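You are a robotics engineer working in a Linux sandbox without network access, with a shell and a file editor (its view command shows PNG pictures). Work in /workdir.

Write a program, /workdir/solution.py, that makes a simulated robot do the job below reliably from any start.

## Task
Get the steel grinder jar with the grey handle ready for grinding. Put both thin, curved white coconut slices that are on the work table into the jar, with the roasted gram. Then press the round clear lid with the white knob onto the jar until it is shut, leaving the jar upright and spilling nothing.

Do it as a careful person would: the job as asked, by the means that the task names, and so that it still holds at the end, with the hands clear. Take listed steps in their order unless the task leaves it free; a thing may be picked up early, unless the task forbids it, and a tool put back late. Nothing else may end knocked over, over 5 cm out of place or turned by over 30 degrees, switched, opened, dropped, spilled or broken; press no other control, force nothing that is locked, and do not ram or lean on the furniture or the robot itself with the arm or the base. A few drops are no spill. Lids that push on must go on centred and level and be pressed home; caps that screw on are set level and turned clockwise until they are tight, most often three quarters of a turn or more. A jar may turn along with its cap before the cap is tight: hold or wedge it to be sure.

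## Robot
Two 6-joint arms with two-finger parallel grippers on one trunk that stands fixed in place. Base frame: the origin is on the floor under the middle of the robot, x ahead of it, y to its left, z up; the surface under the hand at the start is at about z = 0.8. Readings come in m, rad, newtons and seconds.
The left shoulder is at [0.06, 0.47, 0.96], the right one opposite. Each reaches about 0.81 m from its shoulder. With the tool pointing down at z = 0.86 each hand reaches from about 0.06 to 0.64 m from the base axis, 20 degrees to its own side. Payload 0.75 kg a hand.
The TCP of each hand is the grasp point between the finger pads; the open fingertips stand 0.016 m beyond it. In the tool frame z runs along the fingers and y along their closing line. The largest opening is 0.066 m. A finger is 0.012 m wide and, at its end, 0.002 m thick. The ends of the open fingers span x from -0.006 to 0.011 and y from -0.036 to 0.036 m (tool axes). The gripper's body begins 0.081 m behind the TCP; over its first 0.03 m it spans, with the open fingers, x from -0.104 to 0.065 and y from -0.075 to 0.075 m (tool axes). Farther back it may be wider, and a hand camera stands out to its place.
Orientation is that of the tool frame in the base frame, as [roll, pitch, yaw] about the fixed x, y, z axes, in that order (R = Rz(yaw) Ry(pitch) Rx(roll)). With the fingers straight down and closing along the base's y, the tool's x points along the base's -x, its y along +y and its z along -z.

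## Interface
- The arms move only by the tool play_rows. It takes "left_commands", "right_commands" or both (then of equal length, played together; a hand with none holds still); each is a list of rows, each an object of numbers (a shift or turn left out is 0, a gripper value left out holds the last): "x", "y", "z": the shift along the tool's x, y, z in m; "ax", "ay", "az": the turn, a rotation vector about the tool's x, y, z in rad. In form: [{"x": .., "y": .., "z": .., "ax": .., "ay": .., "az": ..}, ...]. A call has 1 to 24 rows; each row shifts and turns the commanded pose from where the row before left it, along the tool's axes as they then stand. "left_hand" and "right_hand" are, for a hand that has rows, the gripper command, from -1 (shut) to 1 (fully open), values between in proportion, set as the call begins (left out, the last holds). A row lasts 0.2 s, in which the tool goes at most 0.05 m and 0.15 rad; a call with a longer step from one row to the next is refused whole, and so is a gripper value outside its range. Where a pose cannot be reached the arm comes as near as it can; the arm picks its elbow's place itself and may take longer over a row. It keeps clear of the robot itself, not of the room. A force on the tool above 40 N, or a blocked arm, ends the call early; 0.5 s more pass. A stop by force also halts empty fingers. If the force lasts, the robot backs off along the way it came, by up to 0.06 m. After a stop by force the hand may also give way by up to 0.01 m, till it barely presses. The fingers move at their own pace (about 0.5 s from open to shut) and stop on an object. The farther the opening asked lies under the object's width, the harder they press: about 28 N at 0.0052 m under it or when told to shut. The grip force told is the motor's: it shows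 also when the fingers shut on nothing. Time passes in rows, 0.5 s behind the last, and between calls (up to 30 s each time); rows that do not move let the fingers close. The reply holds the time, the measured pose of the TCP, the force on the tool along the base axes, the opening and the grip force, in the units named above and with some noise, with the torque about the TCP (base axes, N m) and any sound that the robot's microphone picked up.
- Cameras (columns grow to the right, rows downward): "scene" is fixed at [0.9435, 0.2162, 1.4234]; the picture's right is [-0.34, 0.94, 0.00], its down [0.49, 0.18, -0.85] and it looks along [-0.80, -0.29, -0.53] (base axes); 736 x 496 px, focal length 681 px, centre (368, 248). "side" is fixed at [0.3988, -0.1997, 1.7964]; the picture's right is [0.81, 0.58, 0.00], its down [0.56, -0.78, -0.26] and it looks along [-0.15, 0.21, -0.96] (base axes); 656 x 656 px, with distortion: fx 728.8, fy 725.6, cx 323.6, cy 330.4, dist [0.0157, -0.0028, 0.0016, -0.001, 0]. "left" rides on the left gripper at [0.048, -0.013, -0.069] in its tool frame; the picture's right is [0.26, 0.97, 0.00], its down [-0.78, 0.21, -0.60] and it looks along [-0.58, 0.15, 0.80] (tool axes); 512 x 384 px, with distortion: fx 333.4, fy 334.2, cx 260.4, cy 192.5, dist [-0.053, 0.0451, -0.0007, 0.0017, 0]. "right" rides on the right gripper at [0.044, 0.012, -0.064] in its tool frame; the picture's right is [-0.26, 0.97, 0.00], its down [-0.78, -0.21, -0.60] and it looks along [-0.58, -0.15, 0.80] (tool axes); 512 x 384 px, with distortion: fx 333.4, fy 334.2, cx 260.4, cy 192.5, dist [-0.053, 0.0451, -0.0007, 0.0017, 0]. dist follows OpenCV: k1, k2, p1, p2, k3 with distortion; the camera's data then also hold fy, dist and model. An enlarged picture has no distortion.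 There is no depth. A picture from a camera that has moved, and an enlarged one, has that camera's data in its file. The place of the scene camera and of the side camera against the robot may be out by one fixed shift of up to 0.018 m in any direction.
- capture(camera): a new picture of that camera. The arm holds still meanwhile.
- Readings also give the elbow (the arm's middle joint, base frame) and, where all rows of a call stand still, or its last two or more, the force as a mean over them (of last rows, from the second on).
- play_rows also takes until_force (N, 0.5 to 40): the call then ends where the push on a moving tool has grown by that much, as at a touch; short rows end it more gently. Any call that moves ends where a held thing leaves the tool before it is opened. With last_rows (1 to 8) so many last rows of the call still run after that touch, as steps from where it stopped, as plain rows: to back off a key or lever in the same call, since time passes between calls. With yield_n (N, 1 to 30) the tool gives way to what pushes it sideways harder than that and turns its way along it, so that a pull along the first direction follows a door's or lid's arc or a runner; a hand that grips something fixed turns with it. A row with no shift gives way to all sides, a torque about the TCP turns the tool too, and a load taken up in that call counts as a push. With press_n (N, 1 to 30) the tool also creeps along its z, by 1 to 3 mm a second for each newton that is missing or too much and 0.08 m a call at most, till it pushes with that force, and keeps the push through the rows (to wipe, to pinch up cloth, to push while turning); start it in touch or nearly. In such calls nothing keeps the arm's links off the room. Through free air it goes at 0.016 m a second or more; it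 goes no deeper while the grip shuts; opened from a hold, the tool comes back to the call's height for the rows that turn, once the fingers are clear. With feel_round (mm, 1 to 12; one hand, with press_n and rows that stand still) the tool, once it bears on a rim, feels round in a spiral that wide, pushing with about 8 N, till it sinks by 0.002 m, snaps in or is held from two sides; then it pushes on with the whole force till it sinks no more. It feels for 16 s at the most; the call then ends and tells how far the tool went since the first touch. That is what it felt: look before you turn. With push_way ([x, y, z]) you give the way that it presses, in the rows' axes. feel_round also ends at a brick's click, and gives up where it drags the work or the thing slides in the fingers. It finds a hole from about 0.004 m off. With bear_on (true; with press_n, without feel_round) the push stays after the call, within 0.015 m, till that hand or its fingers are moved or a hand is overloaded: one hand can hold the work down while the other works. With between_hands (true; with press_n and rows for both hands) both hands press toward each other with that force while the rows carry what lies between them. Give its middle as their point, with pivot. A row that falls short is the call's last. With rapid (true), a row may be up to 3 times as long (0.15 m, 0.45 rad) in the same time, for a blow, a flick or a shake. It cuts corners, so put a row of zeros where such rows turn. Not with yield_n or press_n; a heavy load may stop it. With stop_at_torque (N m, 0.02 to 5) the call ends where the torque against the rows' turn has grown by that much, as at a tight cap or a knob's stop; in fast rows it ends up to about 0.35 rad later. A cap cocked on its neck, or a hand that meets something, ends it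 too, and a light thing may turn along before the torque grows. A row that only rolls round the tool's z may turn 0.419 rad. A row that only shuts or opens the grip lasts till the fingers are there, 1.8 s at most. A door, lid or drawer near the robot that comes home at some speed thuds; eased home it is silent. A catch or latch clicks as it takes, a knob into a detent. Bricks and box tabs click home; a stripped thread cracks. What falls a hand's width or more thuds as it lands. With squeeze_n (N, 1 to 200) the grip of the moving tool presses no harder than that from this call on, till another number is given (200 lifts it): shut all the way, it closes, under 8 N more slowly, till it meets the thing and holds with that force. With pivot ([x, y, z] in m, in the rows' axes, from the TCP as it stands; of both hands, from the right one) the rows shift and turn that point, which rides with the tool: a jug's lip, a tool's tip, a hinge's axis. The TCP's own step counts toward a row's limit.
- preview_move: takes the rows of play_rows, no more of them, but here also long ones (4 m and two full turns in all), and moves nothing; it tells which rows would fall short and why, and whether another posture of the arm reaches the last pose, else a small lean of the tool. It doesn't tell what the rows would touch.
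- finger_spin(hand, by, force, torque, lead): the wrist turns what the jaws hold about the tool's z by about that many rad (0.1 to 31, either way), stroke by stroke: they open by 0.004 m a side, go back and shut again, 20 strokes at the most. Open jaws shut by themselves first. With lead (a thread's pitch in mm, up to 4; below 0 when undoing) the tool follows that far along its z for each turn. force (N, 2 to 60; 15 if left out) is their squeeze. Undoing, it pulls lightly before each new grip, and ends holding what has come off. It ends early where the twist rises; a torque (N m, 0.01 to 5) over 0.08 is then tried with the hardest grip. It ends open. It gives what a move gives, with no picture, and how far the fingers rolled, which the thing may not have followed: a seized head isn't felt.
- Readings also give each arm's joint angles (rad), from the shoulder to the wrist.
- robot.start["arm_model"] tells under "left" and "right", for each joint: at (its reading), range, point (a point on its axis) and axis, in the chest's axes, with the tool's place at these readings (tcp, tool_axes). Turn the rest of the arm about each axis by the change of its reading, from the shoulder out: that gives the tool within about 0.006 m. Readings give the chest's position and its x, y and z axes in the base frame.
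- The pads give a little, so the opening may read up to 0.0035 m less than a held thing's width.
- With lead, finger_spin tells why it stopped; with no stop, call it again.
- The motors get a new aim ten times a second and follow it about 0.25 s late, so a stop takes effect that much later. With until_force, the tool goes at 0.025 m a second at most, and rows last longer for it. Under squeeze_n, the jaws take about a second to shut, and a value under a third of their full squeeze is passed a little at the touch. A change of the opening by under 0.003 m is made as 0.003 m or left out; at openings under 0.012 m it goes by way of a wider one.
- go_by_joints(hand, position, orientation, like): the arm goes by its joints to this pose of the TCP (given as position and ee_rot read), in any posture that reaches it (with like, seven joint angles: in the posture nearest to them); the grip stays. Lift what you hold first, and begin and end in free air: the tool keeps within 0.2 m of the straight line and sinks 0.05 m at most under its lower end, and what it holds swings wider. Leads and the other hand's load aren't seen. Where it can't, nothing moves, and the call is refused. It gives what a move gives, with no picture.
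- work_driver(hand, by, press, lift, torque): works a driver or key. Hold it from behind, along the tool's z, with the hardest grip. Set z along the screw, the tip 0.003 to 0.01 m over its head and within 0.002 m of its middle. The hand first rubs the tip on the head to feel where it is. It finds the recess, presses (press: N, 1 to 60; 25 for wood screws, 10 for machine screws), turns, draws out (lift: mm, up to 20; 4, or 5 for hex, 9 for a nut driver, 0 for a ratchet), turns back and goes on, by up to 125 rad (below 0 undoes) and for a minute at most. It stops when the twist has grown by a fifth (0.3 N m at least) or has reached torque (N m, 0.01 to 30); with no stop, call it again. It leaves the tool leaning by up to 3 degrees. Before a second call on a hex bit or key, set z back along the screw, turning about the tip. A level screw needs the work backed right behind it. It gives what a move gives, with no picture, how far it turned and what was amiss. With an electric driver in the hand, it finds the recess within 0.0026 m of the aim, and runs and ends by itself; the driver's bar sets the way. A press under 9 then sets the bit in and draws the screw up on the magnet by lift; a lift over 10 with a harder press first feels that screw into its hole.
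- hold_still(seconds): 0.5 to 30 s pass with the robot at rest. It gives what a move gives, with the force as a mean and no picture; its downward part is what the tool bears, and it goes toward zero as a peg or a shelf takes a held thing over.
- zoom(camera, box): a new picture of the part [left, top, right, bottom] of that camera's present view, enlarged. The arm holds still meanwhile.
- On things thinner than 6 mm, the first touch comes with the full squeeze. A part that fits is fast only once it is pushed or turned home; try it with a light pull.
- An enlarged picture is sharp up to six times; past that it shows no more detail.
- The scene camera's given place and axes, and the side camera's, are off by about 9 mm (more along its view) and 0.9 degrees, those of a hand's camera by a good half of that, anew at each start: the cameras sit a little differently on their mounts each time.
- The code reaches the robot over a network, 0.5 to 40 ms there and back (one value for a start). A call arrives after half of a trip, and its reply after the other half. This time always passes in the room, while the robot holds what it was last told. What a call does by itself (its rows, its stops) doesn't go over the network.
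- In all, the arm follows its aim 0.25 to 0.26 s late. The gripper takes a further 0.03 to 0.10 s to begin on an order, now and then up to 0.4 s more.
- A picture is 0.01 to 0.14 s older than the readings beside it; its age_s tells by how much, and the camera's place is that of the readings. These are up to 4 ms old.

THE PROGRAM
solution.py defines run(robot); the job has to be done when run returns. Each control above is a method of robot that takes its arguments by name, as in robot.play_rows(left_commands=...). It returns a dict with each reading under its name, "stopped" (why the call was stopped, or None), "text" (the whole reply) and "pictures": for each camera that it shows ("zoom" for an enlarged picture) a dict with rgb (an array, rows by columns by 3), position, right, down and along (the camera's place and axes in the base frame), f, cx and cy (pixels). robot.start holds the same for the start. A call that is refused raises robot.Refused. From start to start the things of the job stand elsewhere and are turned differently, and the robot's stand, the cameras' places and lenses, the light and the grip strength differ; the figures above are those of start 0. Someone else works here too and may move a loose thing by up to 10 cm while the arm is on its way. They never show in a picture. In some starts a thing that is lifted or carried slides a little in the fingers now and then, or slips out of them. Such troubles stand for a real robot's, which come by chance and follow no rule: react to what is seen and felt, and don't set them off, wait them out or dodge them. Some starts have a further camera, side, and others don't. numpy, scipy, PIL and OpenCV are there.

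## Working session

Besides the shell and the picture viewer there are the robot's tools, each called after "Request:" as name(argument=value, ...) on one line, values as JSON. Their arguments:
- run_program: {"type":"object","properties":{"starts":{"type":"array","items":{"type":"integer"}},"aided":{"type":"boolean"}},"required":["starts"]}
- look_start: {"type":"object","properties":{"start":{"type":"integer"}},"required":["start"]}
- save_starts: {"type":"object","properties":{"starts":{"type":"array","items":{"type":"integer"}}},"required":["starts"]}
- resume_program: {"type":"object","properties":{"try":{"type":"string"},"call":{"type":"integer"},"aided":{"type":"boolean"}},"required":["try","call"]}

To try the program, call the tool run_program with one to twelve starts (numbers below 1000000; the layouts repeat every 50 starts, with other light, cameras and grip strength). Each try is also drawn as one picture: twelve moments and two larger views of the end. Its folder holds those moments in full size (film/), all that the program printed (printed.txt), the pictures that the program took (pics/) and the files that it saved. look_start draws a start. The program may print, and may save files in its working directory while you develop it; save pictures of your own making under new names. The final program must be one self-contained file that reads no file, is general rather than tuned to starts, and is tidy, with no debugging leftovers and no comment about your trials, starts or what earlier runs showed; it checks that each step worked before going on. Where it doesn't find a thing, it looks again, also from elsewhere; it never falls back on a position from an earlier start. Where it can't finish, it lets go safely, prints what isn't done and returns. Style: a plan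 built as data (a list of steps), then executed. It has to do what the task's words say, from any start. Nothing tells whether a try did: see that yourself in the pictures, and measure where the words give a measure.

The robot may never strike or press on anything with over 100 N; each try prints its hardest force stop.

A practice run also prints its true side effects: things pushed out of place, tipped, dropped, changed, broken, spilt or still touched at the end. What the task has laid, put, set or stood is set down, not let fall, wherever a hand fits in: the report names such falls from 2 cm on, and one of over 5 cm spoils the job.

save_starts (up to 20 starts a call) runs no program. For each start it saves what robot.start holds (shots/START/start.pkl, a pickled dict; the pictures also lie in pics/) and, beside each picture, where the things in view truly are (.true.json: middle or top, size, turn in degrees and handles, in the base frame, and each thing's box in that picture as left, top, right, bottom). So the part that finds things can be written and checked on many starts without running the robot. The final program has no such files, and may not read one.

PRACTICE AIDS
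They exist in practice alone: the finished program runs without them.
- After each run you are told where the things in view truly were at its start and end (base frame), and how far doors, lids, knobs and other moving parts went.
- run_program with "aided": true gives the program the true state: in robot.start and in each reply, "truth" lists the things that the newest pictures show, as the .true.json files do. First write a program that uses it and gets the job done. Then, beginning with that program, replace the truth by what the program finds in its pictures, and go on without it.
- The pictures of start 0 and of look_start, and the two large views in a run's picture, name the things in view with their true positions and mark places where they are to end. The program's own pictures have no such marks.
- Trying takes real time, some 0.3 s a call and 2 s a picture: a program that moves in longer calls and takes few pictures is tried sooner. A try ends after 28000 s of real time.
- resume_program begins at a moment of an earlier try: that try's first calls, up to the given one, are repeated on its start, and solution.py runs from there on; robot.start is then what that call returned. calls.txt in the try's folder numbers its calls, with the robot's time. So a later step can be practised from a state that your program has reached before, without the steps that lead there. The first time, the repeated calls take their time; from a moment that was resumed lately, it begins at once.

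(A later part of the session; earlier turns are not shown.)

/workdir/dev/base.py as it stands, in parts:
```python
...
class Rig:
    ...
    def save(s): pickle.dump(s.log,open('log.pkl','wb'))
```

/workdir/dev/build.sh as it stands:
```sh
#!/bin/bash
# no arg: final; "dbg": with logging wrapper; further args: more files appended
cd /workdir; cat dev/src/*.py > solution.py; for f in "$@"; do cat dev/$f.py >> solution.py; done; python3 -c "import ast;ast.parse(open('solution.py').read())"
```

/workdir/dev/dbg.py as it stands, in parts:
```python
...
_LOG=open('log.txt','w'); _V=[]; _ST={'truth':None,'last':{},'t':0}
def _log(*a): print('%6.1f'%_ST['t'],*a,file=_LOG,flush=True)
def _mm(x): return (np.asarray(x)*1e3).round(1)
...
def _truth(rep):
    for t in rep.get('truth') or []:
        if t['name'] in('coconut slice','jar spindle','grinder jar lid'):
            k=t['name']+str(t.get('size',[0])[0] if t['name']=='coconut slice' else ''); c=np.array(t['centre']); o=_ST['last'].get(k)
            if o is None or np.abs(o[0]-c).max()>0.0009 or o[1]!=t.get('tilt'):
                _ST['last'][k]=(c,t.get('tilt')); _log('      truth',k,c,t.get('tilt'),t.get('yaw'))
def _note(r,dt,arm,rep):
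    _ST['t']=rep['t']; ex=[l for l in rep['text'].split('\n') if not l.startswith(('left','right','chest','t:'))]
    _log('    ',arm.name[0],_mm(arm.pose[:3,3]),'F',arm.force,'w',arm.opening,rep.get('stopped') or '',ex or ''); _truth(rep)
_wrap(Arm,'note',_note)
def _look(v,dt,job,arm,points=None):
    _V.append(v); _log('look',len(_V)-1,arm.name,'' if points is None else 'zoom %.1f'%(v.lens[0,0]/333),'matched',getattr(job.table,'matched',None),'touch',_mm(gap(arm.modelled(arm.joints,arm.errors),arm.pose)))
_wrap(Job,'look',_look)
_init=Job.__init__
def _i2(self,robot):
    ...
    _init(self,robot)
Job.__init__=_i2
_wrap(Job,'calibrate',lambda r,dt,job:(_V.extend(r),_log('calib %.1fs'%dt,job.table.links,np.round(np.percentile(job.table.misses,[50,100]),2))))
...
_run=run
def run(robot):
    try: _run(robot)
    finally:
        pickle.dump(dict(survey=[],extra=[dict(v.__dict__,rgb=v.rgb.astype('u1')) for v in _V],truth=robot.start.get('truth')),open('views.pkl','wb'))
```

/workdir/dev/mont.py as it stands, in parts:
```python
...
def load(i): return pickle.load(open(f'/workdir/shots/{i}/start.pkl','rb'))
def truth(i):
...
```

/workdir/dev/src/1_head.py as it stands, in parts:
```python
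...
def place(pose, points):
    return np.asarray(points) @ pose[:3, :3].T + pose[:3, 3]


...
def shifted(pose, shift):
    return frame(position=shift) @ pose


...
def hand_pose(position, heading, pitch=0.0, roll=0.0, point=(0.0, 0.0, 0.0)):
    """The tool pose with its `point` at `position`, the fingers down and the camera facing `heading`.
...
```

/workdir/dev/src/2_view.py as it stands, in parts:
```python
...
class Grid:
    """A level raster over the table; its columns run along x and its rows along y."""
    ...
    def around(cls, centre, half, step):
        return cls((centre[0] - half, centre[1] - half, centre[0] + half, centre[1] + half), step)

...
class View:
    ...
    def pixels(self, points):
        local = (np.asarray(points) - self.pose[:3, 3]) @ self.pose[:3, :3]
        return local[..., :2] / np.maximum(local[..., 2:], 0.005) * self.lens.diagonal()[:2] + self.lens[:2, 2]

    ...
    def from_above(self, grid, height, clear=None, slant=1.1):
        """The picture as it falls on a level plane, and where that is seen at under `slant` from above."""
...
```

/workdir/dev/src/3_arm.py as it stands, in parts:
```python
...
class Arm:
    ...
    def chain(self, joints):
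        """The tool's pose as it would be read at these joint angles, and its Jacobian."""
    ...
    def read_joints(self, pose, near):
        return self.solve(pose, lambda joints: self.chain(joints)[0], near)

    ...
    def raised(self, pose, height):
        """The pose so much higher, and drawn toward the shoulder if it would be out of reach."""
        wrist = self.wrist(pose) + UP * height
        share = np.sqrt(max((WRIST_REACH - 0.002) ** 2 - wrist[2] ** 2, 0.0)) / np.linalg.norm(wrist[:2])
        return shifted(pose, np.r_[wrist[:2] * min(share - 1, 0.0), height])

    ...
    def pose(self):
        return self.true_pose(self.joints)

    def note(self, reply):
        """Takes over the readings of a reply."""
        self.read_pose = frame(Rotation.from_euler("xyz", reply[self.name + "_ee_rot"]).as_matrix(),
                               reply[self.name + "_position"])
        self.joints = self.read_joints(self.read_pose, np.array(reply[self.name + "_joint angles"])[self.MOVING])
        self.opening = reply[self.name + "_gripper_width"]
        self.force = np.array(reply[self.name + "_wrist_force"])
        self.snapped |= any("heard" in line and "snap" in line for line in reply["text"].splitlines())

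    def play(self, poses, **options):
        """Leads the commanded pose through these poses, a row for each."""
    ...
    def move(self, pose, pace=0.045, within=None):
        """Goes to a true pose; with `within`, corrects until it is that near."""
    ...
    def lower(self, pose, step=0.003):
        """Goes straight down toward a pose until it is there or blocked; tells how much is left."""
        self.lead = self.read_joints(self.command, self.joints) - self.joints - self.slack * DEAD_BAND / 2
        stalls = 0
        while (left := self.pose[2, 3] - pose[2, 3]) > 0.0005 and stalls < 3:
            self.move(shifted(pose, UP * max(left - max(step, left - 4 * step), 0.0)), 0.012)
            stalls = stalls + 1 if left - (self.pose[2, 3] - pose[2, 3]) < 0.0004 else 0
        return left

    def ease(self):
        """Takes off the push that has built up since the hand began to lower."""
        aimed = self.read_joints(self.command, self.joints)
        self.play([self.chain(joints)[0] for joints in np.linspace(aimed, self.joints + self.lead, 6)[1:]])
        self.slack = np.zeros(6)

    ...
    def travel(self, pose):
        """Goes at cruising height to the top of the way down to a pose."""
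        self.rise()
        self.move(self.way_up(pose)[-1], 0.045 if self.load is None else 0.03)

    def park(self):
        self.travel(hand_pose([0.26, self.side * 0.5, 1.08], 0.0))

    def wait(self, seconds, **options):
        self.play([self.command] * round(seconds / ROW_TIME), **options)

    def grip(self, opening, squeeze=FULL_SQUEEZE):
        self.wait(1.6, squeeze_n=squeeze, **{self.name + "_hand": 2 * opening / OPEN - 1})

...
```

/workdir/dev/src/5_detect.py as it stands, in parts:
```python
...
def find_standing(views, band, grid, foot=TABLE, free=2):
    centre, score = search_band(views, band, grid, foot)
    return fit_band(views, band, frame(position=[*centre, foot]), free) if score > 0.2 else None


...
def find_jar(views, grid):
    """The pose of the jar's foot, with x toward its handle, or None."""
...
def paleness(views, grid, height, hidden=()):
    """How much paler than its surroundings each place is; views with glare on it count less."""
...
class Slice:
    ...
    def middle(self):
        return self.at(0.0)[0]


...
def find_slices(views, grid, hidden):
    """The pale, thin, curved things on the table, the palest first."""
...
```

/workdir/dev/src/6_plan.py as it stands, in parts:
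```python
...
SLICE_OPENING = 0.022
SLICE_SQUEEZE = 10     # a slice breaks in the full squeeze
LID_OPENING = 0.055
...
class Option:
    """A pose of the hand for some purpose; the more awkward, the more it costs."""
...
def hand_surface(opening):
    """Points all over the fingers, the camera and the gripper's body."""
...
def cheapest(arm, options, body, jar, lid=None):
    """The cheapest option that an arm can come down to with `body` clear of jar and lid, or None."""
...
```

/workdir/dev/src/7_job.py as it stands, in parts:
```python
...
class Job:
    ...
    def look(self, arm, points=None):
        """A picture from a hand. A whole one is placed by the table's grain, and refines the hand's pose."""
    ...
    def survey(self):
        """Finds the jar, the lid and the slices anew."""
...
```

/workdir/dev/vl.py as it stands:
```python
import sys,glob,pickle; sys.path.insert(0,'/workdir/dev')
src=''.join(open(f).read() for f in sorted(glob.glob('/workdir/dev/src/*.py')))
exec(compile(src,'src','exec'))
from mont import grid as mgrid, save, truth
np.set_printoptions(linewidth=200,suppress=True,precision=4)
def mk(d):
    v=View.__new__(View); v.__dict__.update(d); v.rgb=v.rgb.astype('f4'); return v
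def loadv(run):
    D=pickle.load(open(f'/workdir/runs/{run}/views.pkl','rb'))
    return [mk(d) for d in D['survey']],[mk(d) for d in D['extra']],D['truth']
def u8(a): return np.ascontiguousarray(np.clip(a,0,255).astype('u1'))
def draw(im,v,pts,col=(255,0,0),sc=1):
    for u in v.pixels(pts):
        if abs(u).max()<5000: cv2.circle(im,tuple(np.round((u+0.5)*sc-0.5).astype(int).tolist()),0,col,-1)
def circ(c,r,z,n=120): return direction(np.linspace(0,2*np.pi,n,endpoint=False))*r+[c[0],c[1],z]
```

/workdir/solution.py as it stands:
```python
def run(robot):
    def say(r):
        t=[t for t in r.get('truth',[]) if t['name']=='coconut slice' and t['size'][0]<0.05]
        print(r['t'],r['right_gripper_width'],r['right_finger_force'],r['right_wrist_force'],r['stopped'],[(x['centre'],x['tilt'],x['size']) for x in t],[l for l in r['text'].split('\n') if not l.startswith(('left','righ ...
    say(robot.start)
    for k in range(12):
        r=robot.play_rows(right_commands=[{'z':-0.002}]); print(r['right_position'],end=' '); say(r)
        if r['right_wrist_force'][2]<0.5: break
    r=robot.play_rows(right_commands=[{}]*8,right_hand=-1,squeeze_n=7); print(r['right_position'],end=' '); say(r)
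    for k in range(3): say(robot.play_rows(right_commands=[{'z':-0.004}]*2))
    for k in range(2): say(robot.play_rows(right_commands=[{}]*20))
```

```bash
cd /workdir; df -h . | tail -1; head -3 runs/020_start0/calls.txt; python3 - <<'EOF'
def sub(f, a, b):
    s=open(f).read(); assert s.count(a)==1,(f,a,s.count(a)); open(f,'w').write(s.replace(a,b))
f='/workdir/dev/dbg.py'
s=open(f).read()
i=s.index('_init=Job.__init__'); j=s.index('Job.__init__=_i2')+len('Job.__init__=_i2')
s=s[:i]+s[j:]
s=s.replace("'w',arm.opening,","'w',arm.opening,'g',rep[arm.name+'_finger_force'],")
s=s.replace("if not l.startswith(('left','right','chest','t:'))]","if not l.startswith(('left','right','chest','t:','stops so far','stopped'))]")
s=s.replace("def _log(*a): print('%6.1f'%_ST['t'],","def _log(*a): print('%6.1f #%d'%(_ST['t'],_ST.get('n',0)),")
s=s.replace("    _V.append(v); _log('look'","    v.truth=dict(_ST['last']); _V.append(v); _log('look'")
i=s.index('def run(robot):')
s=s[:i]+'''_REPLAY=None   # (run, call)
class _Proxy:
    def __init__(self,robot):
        self._r=robot; self.Refused=robot.Refused; self.start=robot.start; self.queue=[]
        if _REPLAY:
            D=pickle.load(open(f'/workdir/runs/{_REPLAY[0]}/replies.pkl','rb')); self.start=D[0]; self.queue=D[1:_REPLAY[1]+1]
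        self.rec=[self.start]
    def __getattr__(self,name):
        def call(**k):
            r=self.queue.pop(0) if self.queue else getattr(self._r,name)(**k)
            self.rec.append(r); _ST['n']=len(self.rec)-1
            if name in('capture','zoom'): _truth(r)
            return r
        return call
def run(robot):
    robot=_Proxy(robot); t0=time.time()
    try: _run(robot)
    finally:
        _log('real time',time.time()-t0,time.strftime('%H:%M:%S'))
        pickle.dump(robot.rec,open('replies.pkl','wb'))
        pickle.dump(dict(survey=[],extra=[dict(v.__dict__,rgb=v.rgb.astype('u1')) for v in _V],truth=robot.start.get('truth')),open('views.pkl','wb'))
'''
open(f,'w').write(s)
f='/workdir/dev/src/3_arm.py'
sub(f,'''    def ease(self):
        """Takes off the push that has built up since the hand began to lower."""
        aimed = self.read_joints(self.command, self.joints)
        self.play([self.chain(joints)[0] for joints in np.linspace(aimed, self.joints + self.lead, 6)[1:]])
''','''    def ease(self):
        """Takes off nearly all of the push that has built up since the hand began to lower."""
        aimed = self.read_joints(self.command, self.joints)
        self.play([self.chain(joints)[0] for joints in np.linspace(aimed, self.joints + self.lead, 4)[1:]])
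''')
sub(f,"- self.slack * DEAD_BAND / 2\n","- self.slack * DEAD_BAND / 3\n")
sub(f,'''        self.force = np''','''        self.squeeze = reply[self.name + "_finger_force"]
        self.force = np''')
sub(f,"self.wait(1.6, squeeze_n","self.wait(1.0, squeeze_n")
sub('/workdir/dev/src/6_plan.py',"SLICE_SQUEEZE = 10 ","SLICE_SQUEEZE = 7  ")
EOF
cat > dev/e9.py <<'EOF'

def _exp(robot):
    job=Job(robot); job.count_slices=lambda:None; job.survey()
    L,R=job.arms
    L.grip(0.022)
    R.travel(hand_pose([0.36,-0.30,1.08],np.pi/2,0.3)); job.look(R)
    for p in (35,58): R.move(hand_pose([0.36,-0.17,1.12],np.pi/2,np.radians(p),point=CAMERA))
    for h in (45,0,-45,-90,-135,-180):
        try: L.move(hand_pose([0.36,0.2,1.06],np.radians(h)))
        except Trouble as e: print(h,e); continue
        job.look(L); v=job.look(R,place(L.pose,box((-.12,.12),(-.12,.12),(-.15,.02)))); v.other=L.pose.copy()
    L.park(); R.move(hand_pose([0.36,-0.30,1.08],np.pi/2,0.3))
    arm=R
    arc=min(job.slices,key=lambda a:a.radius)
    trials=[(0,0,0,0),(0,0,0,0),(5,0,0,0),(0,0,12,0),(-5,0,0,0),(0,10,0,0),(0,0,-12,15),(10,0,0,0),(0,-15,0,0),(-10,0,0,0),(0,0,0,-15),(0,20,0,0)]
    for k,(pitch,roll,way,skew) in enumerate(trials):
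        w=[]
        try:
            p,r=np.radians([pitch,roll]); point,heading=arc.at(way*1e-3)
            lift=0.005*abs(np.sin(p))+(SLICE_OPENING/2+0.002)*abs(np.sin(r))
            opts=[Option(0,hand_pose(point+UP*lift,heading+f+np.radians(skew),p,r,FINGERTIP),p) for f in (0,np.pi)]
            g=cheapest(arm,opts,hand_surface(SLICE_OPENING),job.jar,job.lid)
            arm.grip(SLICE_OPENING)
            if k==0: arm.travel(g.pose); arm.move(arm.raised(g.pose,0.08))
            arm.move(arm.raised(g.pose,0.028),0.03); job.look(arm)
            arm.lower(shifted(g.pose,-UP*0.001)); z=[arm.pose[2,3]]; f=[arm.force[2]]; arm.ease(); f.append(arm.force[2]); z.append(arm.pose[2,3])
            arm.grip(0,SLICE_SQUEEZE); w=[(arm.opening,arm.squeeze)]; z.append(arm.pose[2,3])
            arm.move(arm.raised(arm.pose,0.014),0.012); w.append((arm.opening,arm.squeeze))
            arm.wait(4); w.append((arm.opening,arm.squeeze))
            if k==0:
                arm.move(hand_pose([0.36,-0.24,TABLE+0.02],0.3,point=FINGERTIP))
            arm.lower(shifted(arm.pose,UP*(0.822-arm.pose[2,3])),0.006)
            res='ok'
        except Trouble as e: res='FAIL '+str(e)[40:90]
        print(k,trials[k],res,_mm(z),f,[(round(a*1e3,1),b) for a,b in w],_ST['n'])
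        arm.grip(0.04)
        here=arm.pose[:3,3]
        arm.move(arm.raised(arm.pose,0.07),0.03)
        f=find_slices([job.look(arm)],Grid.around(here[:2],0.05,0.001),[place(job.jar,JAR_BODY)])
        if not f: print('lost'); break
        arc=f[0]; _log('arc',arc)
_run=_exp
EOF
dev/build.sh dbg e9
```

```text
/dev/vda        252G  2.3G   79G   3% /
1 5.4 s play_rows
2 6.9 s play_rows
3 9.1 s play_rows
```

Request:
run_program(starts=[0], aided=true)

```text
start 0: the program ran to its end; ended at 520 s after 305 calls; force stops 0; side effects: none; picture: runs/028_start0/film.png
truly, at the start (base frame, m): coconut slice middle [0.488, -0.195, 0.803], turned -31.0 degrees; grinder jar middle [0.295, 0.026, 0.856], turned 11.0 degrees; coconut slice middle [0.281, -0.123, 0.803], turned 107.0 degrees; lid latch middle [0.223, 0.012, 0.904], slid to 0.0 (shut 0.0, open 0.009); jar spindle middle [0.317, 0.03, 0.831], turned to -0.0 degrees (shut 0.0, open 360.0); grinder jar lid middle [0.39, 0.2, 0.823], turned -90.0 degrees
truly, at the end (base frame, m): coconut slice middle [0.488, -0.195, 0.803], turned -31.0 degrees; grinder jar middle [0.295, 0.026, 0.856], turned 11.0 degrees; coconut slice middle [0.356, -0.256, 0.803], turned -178.0 degrees; dough ball middle [0.555, -0.41, 0.816]; small steel plate middle [0.575, -0.45, 0.809], turned -90.0 degrees; jar spindle middle [0.317, 0.03, 0.831], turned to -0.0 degrees (shut 0.0, open 360.0); lid latch middle [0.223, 0.012, 0.904], slid to 0.0 (shut 0.0, open 0.009); tablespoon middle [0.621, -0.145, 0.809], turned -101.0 degrees; measuring cup middle [0.7, -0.32, 0.817], turned -98.0 degrees; steel bowl middle [0.565, 0.55, 0.828], turned -90.0 degrees; kitchen scale tare button middle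 [0.517, 0.706, 0.819], slid to -0.0 (shut 0.0, open 0.002); grinder jar lid middle [0.39, 0.2, 0.823], turned -90.0 degrees
truly, parts that move: lid latch slides from 0 (shut) to 9 (open) mm: 0 at the start, 0 to 0 on the way, 0 at the end; jar spindle turns from 0 (shut) to 360 (open) degrees: -0 at the start, -0 to -0 on the way, -0 at the end; kitchen scale tare button slides from 0 (shut) to 2 (open) mm: -0 at the start, -0 to -0 on the way, -0 at the end
0 (0, 0, 0, 0) ok [815.7 815.7 815.6] [np.float64(10.6), np.float64(1.5)] [(8.5, 9.3), (8.5, 9.1), (8.5, 9.5)] 91
1 (0, 0, 0, 0) ok [815.6 815.7 815.8] [np.float64(16.5), np.float64(8.1)] [(12.6, 4.1), (8.9, 13.4), (8.9, 13.5)] 111
2 (5, 0, 0, 0) ok [816.4 816.5 816.5] [np.float64(20.6), np.float64(7.9)] [(9.6, 5.1), (9.6, 5.0), (9.2, 5.1)] 131
3 (0, 0, 12, 0) ok [815.8 815.8 816. ] [np.float64(13.2), np.float64(-0.1)] [(8.5, 5.1), (8.5, 5.2), (8.5, 5.2)] 151
4 (-5, 0, 0, 0) FAIL t hand): the held thing left the tool; the command [816.1 816.2 816.1] [np.float64(20.6), np.float64(6.9)] [(8.9, 7.8)] 168
5 (0, 10, 0, 0) ok [817.8 817.9 819. ] [np.float64(9.9), np.float64(-1.9)] [(0.0, 14.3), (0.0, 14.2), (0.0, 15.0)] 188
6 (0, 0, -12, 15) ok [816.  816.1 816.4] [np.float64(20.0), np.float64(1.4)] [(7.0, 8.4), (7.0, 8.3), (7.0, 8.1)] 208
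7 (10, 0, 0, 0) FAIL t hand): the held thing left the tool; the command [816.9 817.  817.6] [np.float64(9.4), np.float64(0.3)] [(8.1, 10.5)] 225
8 (0, -15, 0, 0) ok [818.8 819.  819.6] [np.float64(17.5), np.float64(0.2)] [(0.0, 22.1), (0.0, 21.9), (0.0, 21.8)] 245
9 (-10, 0, 0, 0) FAIL t hand): the held thing left the tool; the command [816.4 816.5 817.9] [np.float64(9.8), np.float64(0.6)] [(7.0, 8.2)] 262
10 (0, 0, 0, -15) ok [816.2 816.3 816.3] [np.float64(11.5), np.float64(-0.1)] [(8.9, 9.2), (8.9, 8.9), (8.9, 10.0)] 282
11 (0, 20, 0, 0) ok [819.4 819.4 819.3] [np.float64(13.0), np.float64(2.0)] [(0.0, 20.4), (0.0, 20.9), (0.0, 20.7)] 302
```

```bash
cd /workdir; tail -1 runs/028_start0/log.txt; cat > /tmp/a.py <<'EOF'
exec(open('/workdir/dev/vl.py').read())
_,V,T=loadv('028_start0')
ims=[]
for v in V:
    if hasattr(v,'other'):
        # rectify onto the plane through the tool axis that faces the camera
        P=v.other; e=place(np.linalg.inv(P),v.pose[:3,3]); n=e[:2]/np.linalg.norm(e[:2]); u=np.array([n[1],-n[0],0])
        a,z=np.meshgrid(np.arange(-0.13,0.13,0.0005),np.arange(-0.15,0.025,0.0005))
        pts=a[...,None]*u+z[...,None]*UP
        px=v.pixels(place(P,pts)).astype('f4'); im=u8(255*(np.clip(cv2.remap(v.rgb,px,None,cv2.INTER_CUBIC),0,255)/255)**0.5)
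        for q in np.arange(-0.12,0.121,0.02):
            x=int(round((q+0.13)/0.0005)); im[::4,x]=(255,0,0) if abs(q)>1e-6 else (255,255,0)
        for q in np.arange(-0.14,0.021,0.02):
            y=int(round((q+0.15)/0.0005)); im[y,::4]=(255,0,0) if abs(q)>1e-6 else (255,255,0)
        cv2.putText(im,'right=%.2f %.2f eye z %.3f d %.2f'%(u[0],u[1],e[2],np.linalg.norm(e[:2])),(5,345),0,0.5,(255,255,0),1)
        ims.append(im)
save('dev/a.png',mgrid(ims,3))
EOF
python3 /tmp/a.py
```

```text
 520.2 #305 real time 574.5715873241425 17:40:13
```

View /workdir/dev/a.png

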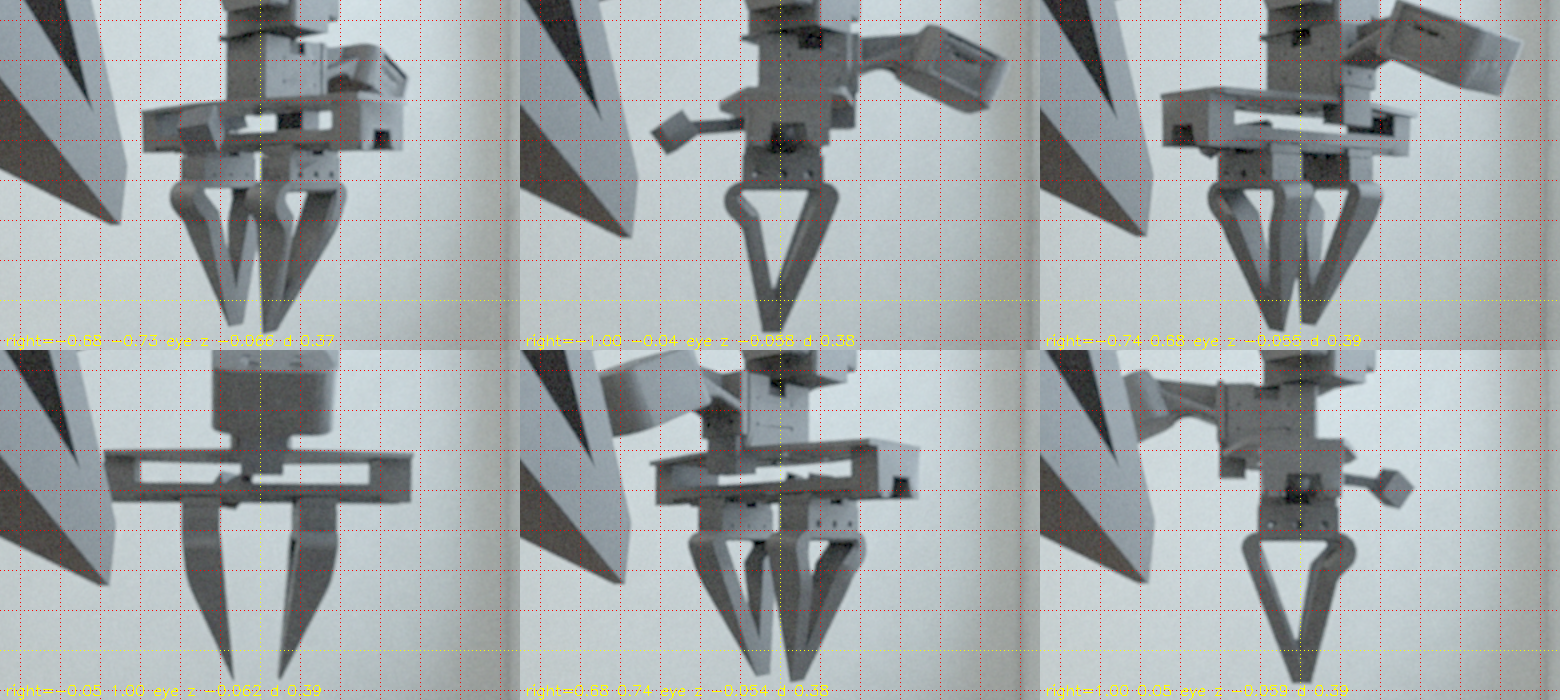

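```bash
cd /workdir
mkdir -p /tmp/w && cd /tmp/w && cat > /tmp/a.py <<'EOF'
import pickle,numpy as np
src=open('/workdir/runs/028_start0/solution.py').read().replace("_REPLAY=None","_REPLAY=('028_start0',10000)")
exec(src)
R=[]
f=Arm.note
def note(arm,rep):
    f(arm,rep)
    if hasattr(arm,'command') and not rep['stopped']:
        J=arm.chain(arm.joints)[1]; w=np.r_[rep[arm.name+'_wrist_force'],rep[arm.name+'_ft_torque']]
        R.append((arm.name=='left',arm.joints.copy(),arm.read_joints(arm.command,arm.joints),J.T@w,J[2].copy(),arm.pose[2,3],rep['t']))
Arm.note=note
class Rb: Refused=RuntimeError; start=None
run(Rb()); pickle.dump(R,open('/tmp/R.pkl','wb'))
EOF
python3 /tmp/a.py >/dev/null; cat > /tmp/b.py <<'EOF'
import pickle,numpy as np
np.set_printoptions(linewidth=200,suppress=True,precision=4)
R=pickle.load(open('/tmp/R.pkl','rb'))
for side in (1,0):
    r=[x for x in R if x[0]==side]
    q,a,t,g=[np.array([x[i] for x in r]) for i in (1,2,3,4)]
    print('side',side,len(r))
    for j in range(6):
        A=np.c_[t[:,j],g[:,j],np.ones(len(r))]; y=(a-q)[:,j]
        c=np.linalg.lstsq(A,y,rcond=None)[0]
        print(j,'compliance',c,'res',(y-A@c).std().round(4),'lead sd',y.std().round(4),'torque pct',np.percentile(t[:,j],[2,10,50,90,98]))
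EOF
python3 /tmp/b.py
```

```text
side 1 24
0 compliance [0.0058 0.     0.0088] res 0.0089 lead sd 0.0091 torque pct [-0.6072 -0.2733  0.2145  0.442   0.5074]
1 compliance [ 0.0025 -0.041  -0.016 ] res 0.0122 lead sd 0.0136 torque pct [-1.4185 -0.3007  0.3146  2.1657  2.555 ]
2 compliance [-0.0012 -0.0967 -0.0337] res 0.0036 lead sd 0.0061 torque pct [-4.7637 -4.0736 -0.8609  5.8585  6.4214]
3 compliance [-0.0216  0.0631 -0.0078] res 0.0048 lead sd 0.0075 torque pct [-0.4092 -0.2748  0.1064  0.3671  0.4248]
4 compliance [-0.0001  0.0826  0.003 ] res 0.0039 lead sd 0.004 torque pct [-3.4674 -2.8213 -0.3427  3.9489  4.3014]
5 compliance [  0.013  512.1109   0.0094] res 0.0109 lead sd 0.011 torque pct [-0.0576 -0.0483  0.0132  0.0651  0.07  ]
side 0 229
0 compliance [-0.0027  0.      0.0011] res 0.0041 lead sd 0.0043 torque pct [-1.1236 -0.5708 -0.0357  0.5042  0.8234]
1 compliance [-0.005  -0.0707 -0.0259] res 0.0097 lead sd 0.0158 torque pct [-6.3221 -3.5873 -1.1321  2.9188  3.4757]
2 compliance [-0.0017  0.0317  0.0065] res 0.0041 lead sd 0.0062 torque pct [-4.7851 -3.8837 -0.8767  3.131   5.4235]
3 compliance [-0.0068 -0.0432 -0.0034] res 0.0065 lead sd 0.0067 torque pct [-0.505  -0.2433  0.0026  0.2302  0.3976]
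4 compliance [-0.0007 -0.0392 -0.0003] res 0.0056 lead sd 0.0057 torque pct [-2.5622 -1.1232 -0.0703  2.1235  3.5026]
5 compliance [  0.0023 -56.3573   0.0036] res 0.0075 lead sd 0.0076 torque pct [-0.1143 -0.0671 -0.0056  0.0779  0.1342]
```

```bash
cd /tmp/w && sed -i 's/J.T@w,J\[2\].copy(),arm.pose\[2,3\],rep\[.t.\]/w,J.copy(),arm.pose[2,3],rep["t"]/' /tmp/a.py && python3 /tmp/a.py >/dev/null; cat > /tmp/b.py <<'EOF'
import pickle,numpy as np
np.set_printoptions(linewidth=200,suppress=True,precision=4)
R=pickle.load(open('/tmp/R.pkl','rb'))
r=[x for x in R if x[0]==0]
q,a,w,J=[np.array([x[i] for x in r]) for i in (1,2,3,4)]
tf=np.einsum('nij,ni->nj',J[:,:3],w[:,:3]); tt=np.einsum('nij,ni->nj',J[:,3:],w[:,3:])
d=a-q
for j in range(6):
    A=np.c_[tf[:,j],tt[:,j],J[:,2,j],np.ones(len(r))]; y=d[:,j]
    c=np.linalg.lstsq(A,y,rcond=None)[0]
    print(j,c,'res',(y-A@c).std().round(4),'lead sd',y.std().round(4))
for x,dd in list(zip(r,d))[55:125]: print('%6.1f %.1f'%(x[6],x[5]*1e3),(dd*1e3).round(1),x[3])
EOF
python3 /tmp/b.py
```

```text
0 [-0.0029 -0.0114  0.      0.0011] res 0.0041 lead sd 0.0043
1 [-0.0055 -0.0124 -0.0683 -0.025 ] res 0.0095 lead sd 0.0158
2 [-0.0016  0.0006  0.0318  0.0064] res 0.0041 lead sd 0.0062
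3 [-0.0051 -0.018  -0.0581 -0.0035] res 0.0064 lead sd 0.0067
4 [-0.0008 -0.0109 -0.0614  0.0006] res 0.0046 lead sd 0.0057
5 [  0.4344   0.0023 -60.049    0.0036] res 0.0075 lead sd 0.0076
 234.8 823.9 [  1.9 -23.9  -7.6  -7.7   4.9  10.7] [  0.8   -0.5  -10.4    0.22  -0.28   0.01]
 239.3 825.6 [  1.9 -20.6  -5.4  -6.8   4.8  10. ] [ 2.9   2.3  -8.9   0.15 -0.19  0.03]
 240.8 823.6 [ 1.3 14.9  3.8 -6.8  1.5  7.4] [ 0.8  -0.6   5.6  -0.23  0.18  0.04]
 241.8 821.8 [  0.4  13.2   5.7 -10.9   5.    7.1] [ 1.6   1.3   3.9   0.13 -0.29  0.03]
 243.9 821.7 [  0.6  12.8   6.  -10.8   5.2   7.3] [-0.9  -1.3   0.7  -0.13  0.    0.05]
 245.7 888.6 [  1.8 -23.   -8.8 -11.8   4.5  11.4] [ 0.1   0.7  -9.4   0.25 -0.25 -0.06]
 247.5 889.2 [  1.2 -22.   -7.5  -7.7   2.5   9.8] [ 2.9   0.7  -9.3   0.28 -0.21 -0.04]
 249.3 847.5 [  2.1  11.8   9.5 -10.6  -7.   11.1] [ 2.7   0.4   5.9  -0.18  0.32 -0.02]
 250.7 826.6 [  2.6  12.6   3.7 -15.5  -1.2  13.8] [-2.   -1.8   4.8   0.13 -0.25  0.01]
 251.6 823.0 [  3.8  13.4  -8.2 -12.4  -2.2   9.3] [-9.   -8.2   4.9  -0.18  0.27 -0.01]
 252.6 820.7 [ 3.7 14.5 -7.2 -7.4 -3.2  5.6] [-8.2  -7.    4.1  -0.25  0.21  0.06]
 253.5 819.0 [ 3.8 16.9  1.  -6.2  6.8  6.8] [ 2.9   0.5   6.2  -0.26  0.23  0.01]
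 254.4 816.7 [ 2.3 17.   4.4 -7.1  6.1  2.8] [-3.   -4.5   5.2   0.39 -0.28 -0.08]
 255.3 816.6 [-1.5 17.9  7.4 -8.8 -9.8  6.1] [ 1.9   2.6  17.2  -0.18  0.56 -0.12]
 256.3 816.5 [ -3.4  19.8   8.   -9.2 -12.5  17.5] [ 0.8   2.5  17.9  -0.2   0.62  0.1 ]
 257.2 816.4 [ -3.9  22.8   6.1 -12.6  -8.9  18.4] [-0.6   1.5  20.6  -0.53  0.41  0.04]
 258.4 816.5 [ 0.6  2.2  5.4 -8.5 -2.9  6.7] [ 5.9   6.8   7.9  -0.45  0.33 -0.02]
 264.7 816.5 [ 6.3  5.7 -0.8  0.3 -0.4  5.7] [ 0.7  -3.    4.6  -0.26  0.28 -0.05]
 266.2 824.6 [  3.2 -23.7  -8.3  -9.2   3.6   3.4] [ -0.1   -0.9  -10.6    0.17  -0.3    0.05]
 270.7 826.1 [  1.9 -21.1  -6.   -7.9   4.    3.3] [ 2.9   0.5  -9.6   0.09 -0.22  0.02]
 272.3 823.5 [ 2.5 13.8  3.7 -9.5  1.8  7.1] [ 1.9   1.4   6.1  -0.18  0.35 -0.05]
 273.2 821.8 [  2.4  15.1   0.9 -12.7  10.8   8.5] [ 1.    1.8   4.8   0.16 -0.35  0.02]
 275.4 821.7 [  1.8  14.3   1.8 -10.    9.5   3.9] [-1.   -0.6   0.2  -0.07 -0.03  0.01]
 277.1 889.7 [  1.9 -22.4  -7.3  -3.4   1.    7.5] [  0.1    0.8  -10.8    0.14  -0.27   0.02]
 278.9 890.9 [  1.7 -18.7  -6.7  -6.7   1.9   9.2] [ 4.5   4.   -6.6  -0.09  0.03 -0.01]
 281.5 844.4 [  0.3  17.1 -11.2  -7.   -0.    6.3] [-9.9  -5.8   3.1  -0.3   0.24  0.02]
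 283.1 828.0 [  5.1  14.7   5.2 -12.1  -4.1  10.9] [ 1.    0.7   6.6  -0.21  0.28 -0.06]
 284.0 824.4 [  6.3  14.5   2.7 -14.2   0.3  17.9] [ 3.    0.5   6.2  -0.2   0.27 -0.03]
 284.9 820.9 [  7.3  13.3   2.8 -16.1  -0.5  21.6] [ 1.1   0.3   6.   -0.17  0.28  0.  ]
 285.9 817.9 [  7.1  12.3   4.6 -15.5  -1.2  22.5] [ 3.    0.8   5.1  -0.18  0.31 -0.08]
 286.8 815.9 [  5.3  16.8   0.7 -15.1   0.1  22. ] [ 2.2   1.1   6.4  -0.17  0.27 -0.09]
 287.7 815.8 [  1.9  20.4  -9.9 -13.4   8.2  11. ] [-8.7  -7.2   4.7   0.23 -0.3   0.04]
 288.7 815.8 [ -0.7  23.4 -11.5  -9.7  -1.1   2.6] [-13.6  -11.3    9.8    0.28  -0.15  -0.08]
 289.6 815.8 [ -3.5  26.3 -12.9  -6.2  -2.4  -1. ] [-15.2  -10.4   13.2    0.37  -0.03  -0.02]
 290.7 815.8 [  2.    5.5  -6.9 -10.8   0.2  11.9] [-4.5  -3.4  -0.1   0.   -0.13  0.02]
 293.1 816.0 [ 0.4  5.3 -5.7 -8.  -0.7  4.4] [-5.   -3.5   0.7  -0.02 -0.12  0.  ]
 294.6 824.7 [  1.7 -25.4  -8.2 -12.4   2.7  10.4] [-1.3  -0.4  -9.7   0.14 -0.31  0.04]
 299.1 826.7 [  2.4 -23.   -3.7  -8.8   1.    8.8] [  3.4    1.9  -10.     0.21  -0.21  -0.04]
 300.7 824.2 [-0.4 14.8  4.2 -4.1 -1.6  0. ] [ 1.7   1.5   5.9  -0.16  0.31 -0.03]
 301.6 821.9 [-2.5 15.3  2.7 -0.8  5.5  0.8] [ 2.    0.8   4.2   0.14 -0.28  0.02]
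 303.8 821.8 [-2.  15.1  2.5 -4.6  5.7  6.7] [-2.1   0.2  -0.6   0.02 -0.17  0.03]
 305.5 887.4 [  0.7 -24.4  -9.9  -6.6   4.4   7.6] [-0.1   0.1  -8.7   0.11 -0.32  0.05]
 307.4 888.5 [  1.4 -24.5  -5.5  -8.8   1.   11.3] [ 4.2   3.3  -6.9  -0.02 -0.16  0.01]
 309.3 847.0 [-2.  12.8  6.8 -5.8 -6.4 11.1] [ 0.9   2.1   6.6  -0.2   0.25  0.09]
 310.9 826.8 [-4.8 13.1  4.8 -2.1 -5.5  2.4] [ 0.4   1.7   5.5  -0.25  0.25  0.04]
 311.9 824.8 [-3.6 16.2  4.3 -4.1 -2.1  5.9] [ 1.3   1.9   6.4  -0.29  0.18  0.03]
 312.8 820.0 [ 0.9 12.8  2.4 -8.7 -2.1 12.7] [-5.1  -2.9   3.7   0.15 -0.31  0.01]
 313.7 817.6 [ 2.  13.6  3.  -7.9 -7.7  7.5] [-0.9  -1.3   5.4  -0.14  0.29 -0.01]
 314.7 816.3 [  2.3  15.4   4.9  -5.9 -13.    4.2] [ 0.   -0.5  10.1  -0.4   0.16  0.02]
 315.6 816.2 [  2.9  16.8   7.   -6.  -18.3   4. ] [-2.6  -2.6  13.1  -0.41  0.16  0.02]
 316.5 816.2 [  3.4  18.2   9.1  -6.2 -23.6   3.8] [-2.8  -2.1  14.8  -0.43  0.23 -0.01]
 317.4 816.1 [  4.6  22.4   6.3  -8.  -21.1   5.2] [ 2.   -0.6  20.6  -0.64  0.32 -0.09]
 318.6 816.2 [-0.5  2.6  3.7 -6.8 -3.5  9.6] [ 5.6   4.7   6.9  -0.2  -0.12 -0.02]
 321.3 816.1 [ 6.7  3.4  1.6 -3.9 -5.1  9.1] [ 1.1  -2.1   3.1  -0.25  0.17  0.1 ]
 325.0 825.4 [ 0.1  0.2  0.2  3.6 -0.3 -3.9] [-1.5  -3.3   0.    0.19 -0.15 -0.01]
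 326.7 891.4 [ -0.5 -21.5 -11.7   3.2   5.3  -5.7] [-0.6  -0.3  -9.6   0.27 -0.22 -0.01]
 328.6 891.7 [ -0.5 -20.7  -9.6   0.9   5.3  -4.9] [ 2.1   2.3  -8.    0.12 -0.27 -0.01]
 330.9 847.7 [ -4.3 -20.7   5.5   6.8  -2.8  -9.6] [13.1   8.5  -5.1  -0.18  0.27  0.1 ]
 333.0 829.9 [-2.9 15.2  2.5  1.6  1.   1.6] [ 0.6   1.1   6.3  -0.16  0.29  0.07]
 333.9 826.1 [ 0.6 13.6 -6.5 -3.4 -1.3  5.8] [-8.2  -6.4   4.   -0.03  0.17  0.02]
 334.9 823.5 [ 1.8 15.   1.1 -0.8  0.   4.1] [-0.4  -0.4   6.1  -0.01  0.05  0.03]
 335.8 820.6 [ 3.  14.8  2.3  0.8  1.9  1.3] [ 0.4  -1.1   5.7   0.05  0.02  0.01]
 336.7 817.9 [ 1.1 15.3  3.2  5.2  2.6 -6.2] [ 2.7  -0.2  10.5  -0.25  0.35  0.1 ]
 337.7 817.8 [ -3.6  17.3   4.3  10.1   1.8 -14.1] [ 4.4   1.7  12.4  -0.35  0.31  0.12]
 338.6 817.9 [-0.  18.8  5.1  0.7 -0.5 -6.4] [-2.5  -1.8  10.4  -0.06 -0.31 -0.02]
 339.5 817.8 [ 4.5 20.5  5.8 -4.7 -1.8 -2.7] [-2.5  -2.6   9.9  -0.1   0.17 -0.06]
 340.7 817.9 [-3.7 -9.8  2.7  4.4  0.5 -9.9] [ 7.5   5.6  -1.9  -0.12 -0.08  0.01]
 343.4 819.0 [-0.2 -5.3 -0.4 -2.   4.8  1. ] [ 9.7   4.6  -0.7  -0.18  0.27  0.15]
 344.9 832.8 [ -2.2 -17.9  -9.8   1.5   0.8  -4.5] [ 3.    3.3  -7.9  -0.09  0.36  0.  ]
 349.4 833.6 [ -1.4 -16.2  -9.3   0.8   5.   -2.6] [ 5.2   3.5  -6.6  -0.09  0.26  0.01]
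```

```bash
cd /workdir; cat > /tmp/a.py <<'EOF'
import sys; sys.path.insert(0,'/workdir/dev')
from mont import *
from collections import defaultdict
D=defaultdict(list)
for i in range(30):
    for t in truth(i): D[t['name']].append(t['centre'][:3]+list(t.get('size',[0,0,0]))[:3])
for k,v in D.items():
    v=np.array(v); print('%-28s n=%d x %.2f..%.2f y %.2f..%.2f z %.2f size'%(k,len(v),v[:,0].min(),v[:,0].max(),v[:,1].min(),v[:,1].max(),v[:,2].max()),v[:,3:].min(0),v[:,3:].max(0))
EOF
python3 /tmp/a.py; awk '$1>838' runs/019_start2/log.txt | grep 'slice\|snap' | cut -c1-100
```

```text
coconut slice                n=60 x 0.23..0.54 y -0.33..0.07 z 0.80 size [0.043 0.018 0.005] [0.052 0.024 0.01 ]
grinder jar                  n=30 x 0.27..0.46 y -0.16..0.11 z 0.86 size [0.177 0.131 0.112] [0.177 0.131 0.112]
lid latch                    n=30 x 0.22..0.53 y -0.18..0.11 z 0.90 size [0. 0. 0.] [0. 0. 0.]
jar spindle                  n=30 x 0.26..0.46 y -0.15..0.11 z 0.83 size [0. 0. 0.] [0. 0. 0.]
grinder jar lid              n=28 x 0.39..0.44 y 0.15..0.25 z 0.82 size [0.119 0.119 0.047] [0.119 0.119 0.047]
tablespoon                   n=8 x 0.62..0.62 y -0.20..-0.10 z 0.81 size [0.19  0.04  0.018] [0.19  0.04  0.018]
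steel bowl                   n=2 x 0.56..0.56 y 0.45..0.50 z 0.83 size [0.116 0.116 0.055] [0.116 0.116 0.055]
kitchen scale tare button    n=2 x 0.52..0.52 y 0.60..0.66 z 0.82 size [0. 0. 0.] [0. 0. 0.]
dough ball                   n=3 x 0.55..0.56 y -0.49..-0.41 z 0.82 size [0. 0. 0.] [0. 0. 0.]
small steel plate            n=1 x 0.57..0.57 y -0.45..-0.45 z 0.81 size [0.17  0.166 0.019] [0.17  0.166 0.019]
 841.0      l [365.8   4.7 941. ] F [-2.1  1.6 17.8] w 0.0282  ['heard: snap', 'stops so far: 1, the
 841.0       truth coconut slice0.052 [0.373 0.02  0.858] 50 -49.0
 842.7       truth coconut slice0.043 [ 0.364 -0.006  0.86 ] 12 -151.0
```

```bash
cd /workdir; cat > /tmp/a.py <<'EOF'
exec(open('/workdir/dev/vl.py').read())
import re
ims=[]
def sets():
    for r in ('006_start0','006_start1','006_start2','006_start3'):
        S,_,T=loadv(r); yield r,S
    for r in ('015_start0','019_start0','019_start2','020_start0'):
        _,V,T=loadv(r); yield r,V[:12]
        if r=='019_start2':
            for a in (30,50,70): yield r+str(a),V[a:a+12]
for r,S in sets():
    area=Grid(WORK_AREA,0.002); jar=find_jar(S,area); lid=find_standing(S,LID_RING,area)
    g=Grid(WORK_AREA,0.001); hid=(place(jar,JAR_BODY),place(jar,JAR_HANDLE),place(lid,LID_BODY))
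    pale=paleness(S,g,TABLE+0.004,hid)
    for a in find_slices(S,g,hid):
        c=((a.middle[:2]-g.box[:2])/g.step).astype(int)
        P=cv2.copyMakeBorder(pale.astype('f4'),60,60,60,60,0)[c[1]:c[1]+120,c[0]:c[0]+120]
        gg=Grid.around(a.middle,0.06,0.001); R=[v.from_above(gg,TABLE+0.004) for v in S]
        med=np.ma.median(np.ma.array([x[0] for x in R],mask=[np.repeat(~x[1][...,None],3,-1) for x in R]),0).filled(0)
        im=np.vstack([u8(np.repeat((128+150*P)[...,None],3,-1)),u8(med[:120,:120])]); ims.append(im)
        print(len(ims)-1,r,(a.middle[:2]*1e3).round(),np.round([a.radius*1e3,a.length*1e3,a.width*1e3,a.paleness],2),sum(x[1][60,60] for x in R))
save('dev/a.png',mgrid(ims,12))
EOF
python3 /tmp/a.py
```

```text
0 006_start0 [ 275. -120.] [18.61 47.82  8.06  0.68] 6
1 006_start0 [ 482. -197.] [37.66 56.71  8.25  0.5 ] 7
2 006_start1 [403. -22.] [40.49 55.74  9.95  0.73] 8
3 006_start1 [300. -93.] [18.41 47.93  7.61  0.72] 7
4 006_start2 [ 427. -154.] [37.71 55.07  8.32  0.75] 8
5 006_start2 [ 313. -116.] [18.27 47.47  7.44  0.74] 7
6 006_start3 [430. -62.] [40.64 55.86  9.    0.76] 6
7 006_start3 [ 370. -137.] [18.38 47.12  7.12  0.68] 7
8 015_start0 [ 275. -120.] [18.83 47.23  7.93  0.69] 6
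9 015_start0 [ 482. -197.] [37.28 58.43  8.44  0.5 ] 8
10 019_start0 [ 275. -120.] [18.99 47.41  7.92  0.68] 6
11 019_start0 [ 482. -197.] [37.63 58.31  8.44  0.5 ] 8
12 019_start2 [ 426. -154.] [37.02 54.82  8.42  0.75] 8
13 019_start2 [ 313. -116.] [18.39 47.13  7.36  0.74] 7
14 019_start230 [ 313. -115.] [18.36 47.24  7.35  0.73] 7
15 019_start250 [ 314. -115.] [18.84 46.77  7.27  0.74] 7
16 019_start250 [ 525. -455.] [47.6  38.9   5.97  0.5 ] 2
17 019_start270 [ 314. -116.] [18.87 47.92  7.29  0.73] 7
18 019_start270 [ 524. -455.] [44.45 48.15  8.94  0.42] 2
19 020_start0 [ 275. -121.] [19.07 47.82  8.03  0.68] 6
20 020_start0 [ 482. -198.] [36.24 57.95  8.45  0.5 ] 8
```

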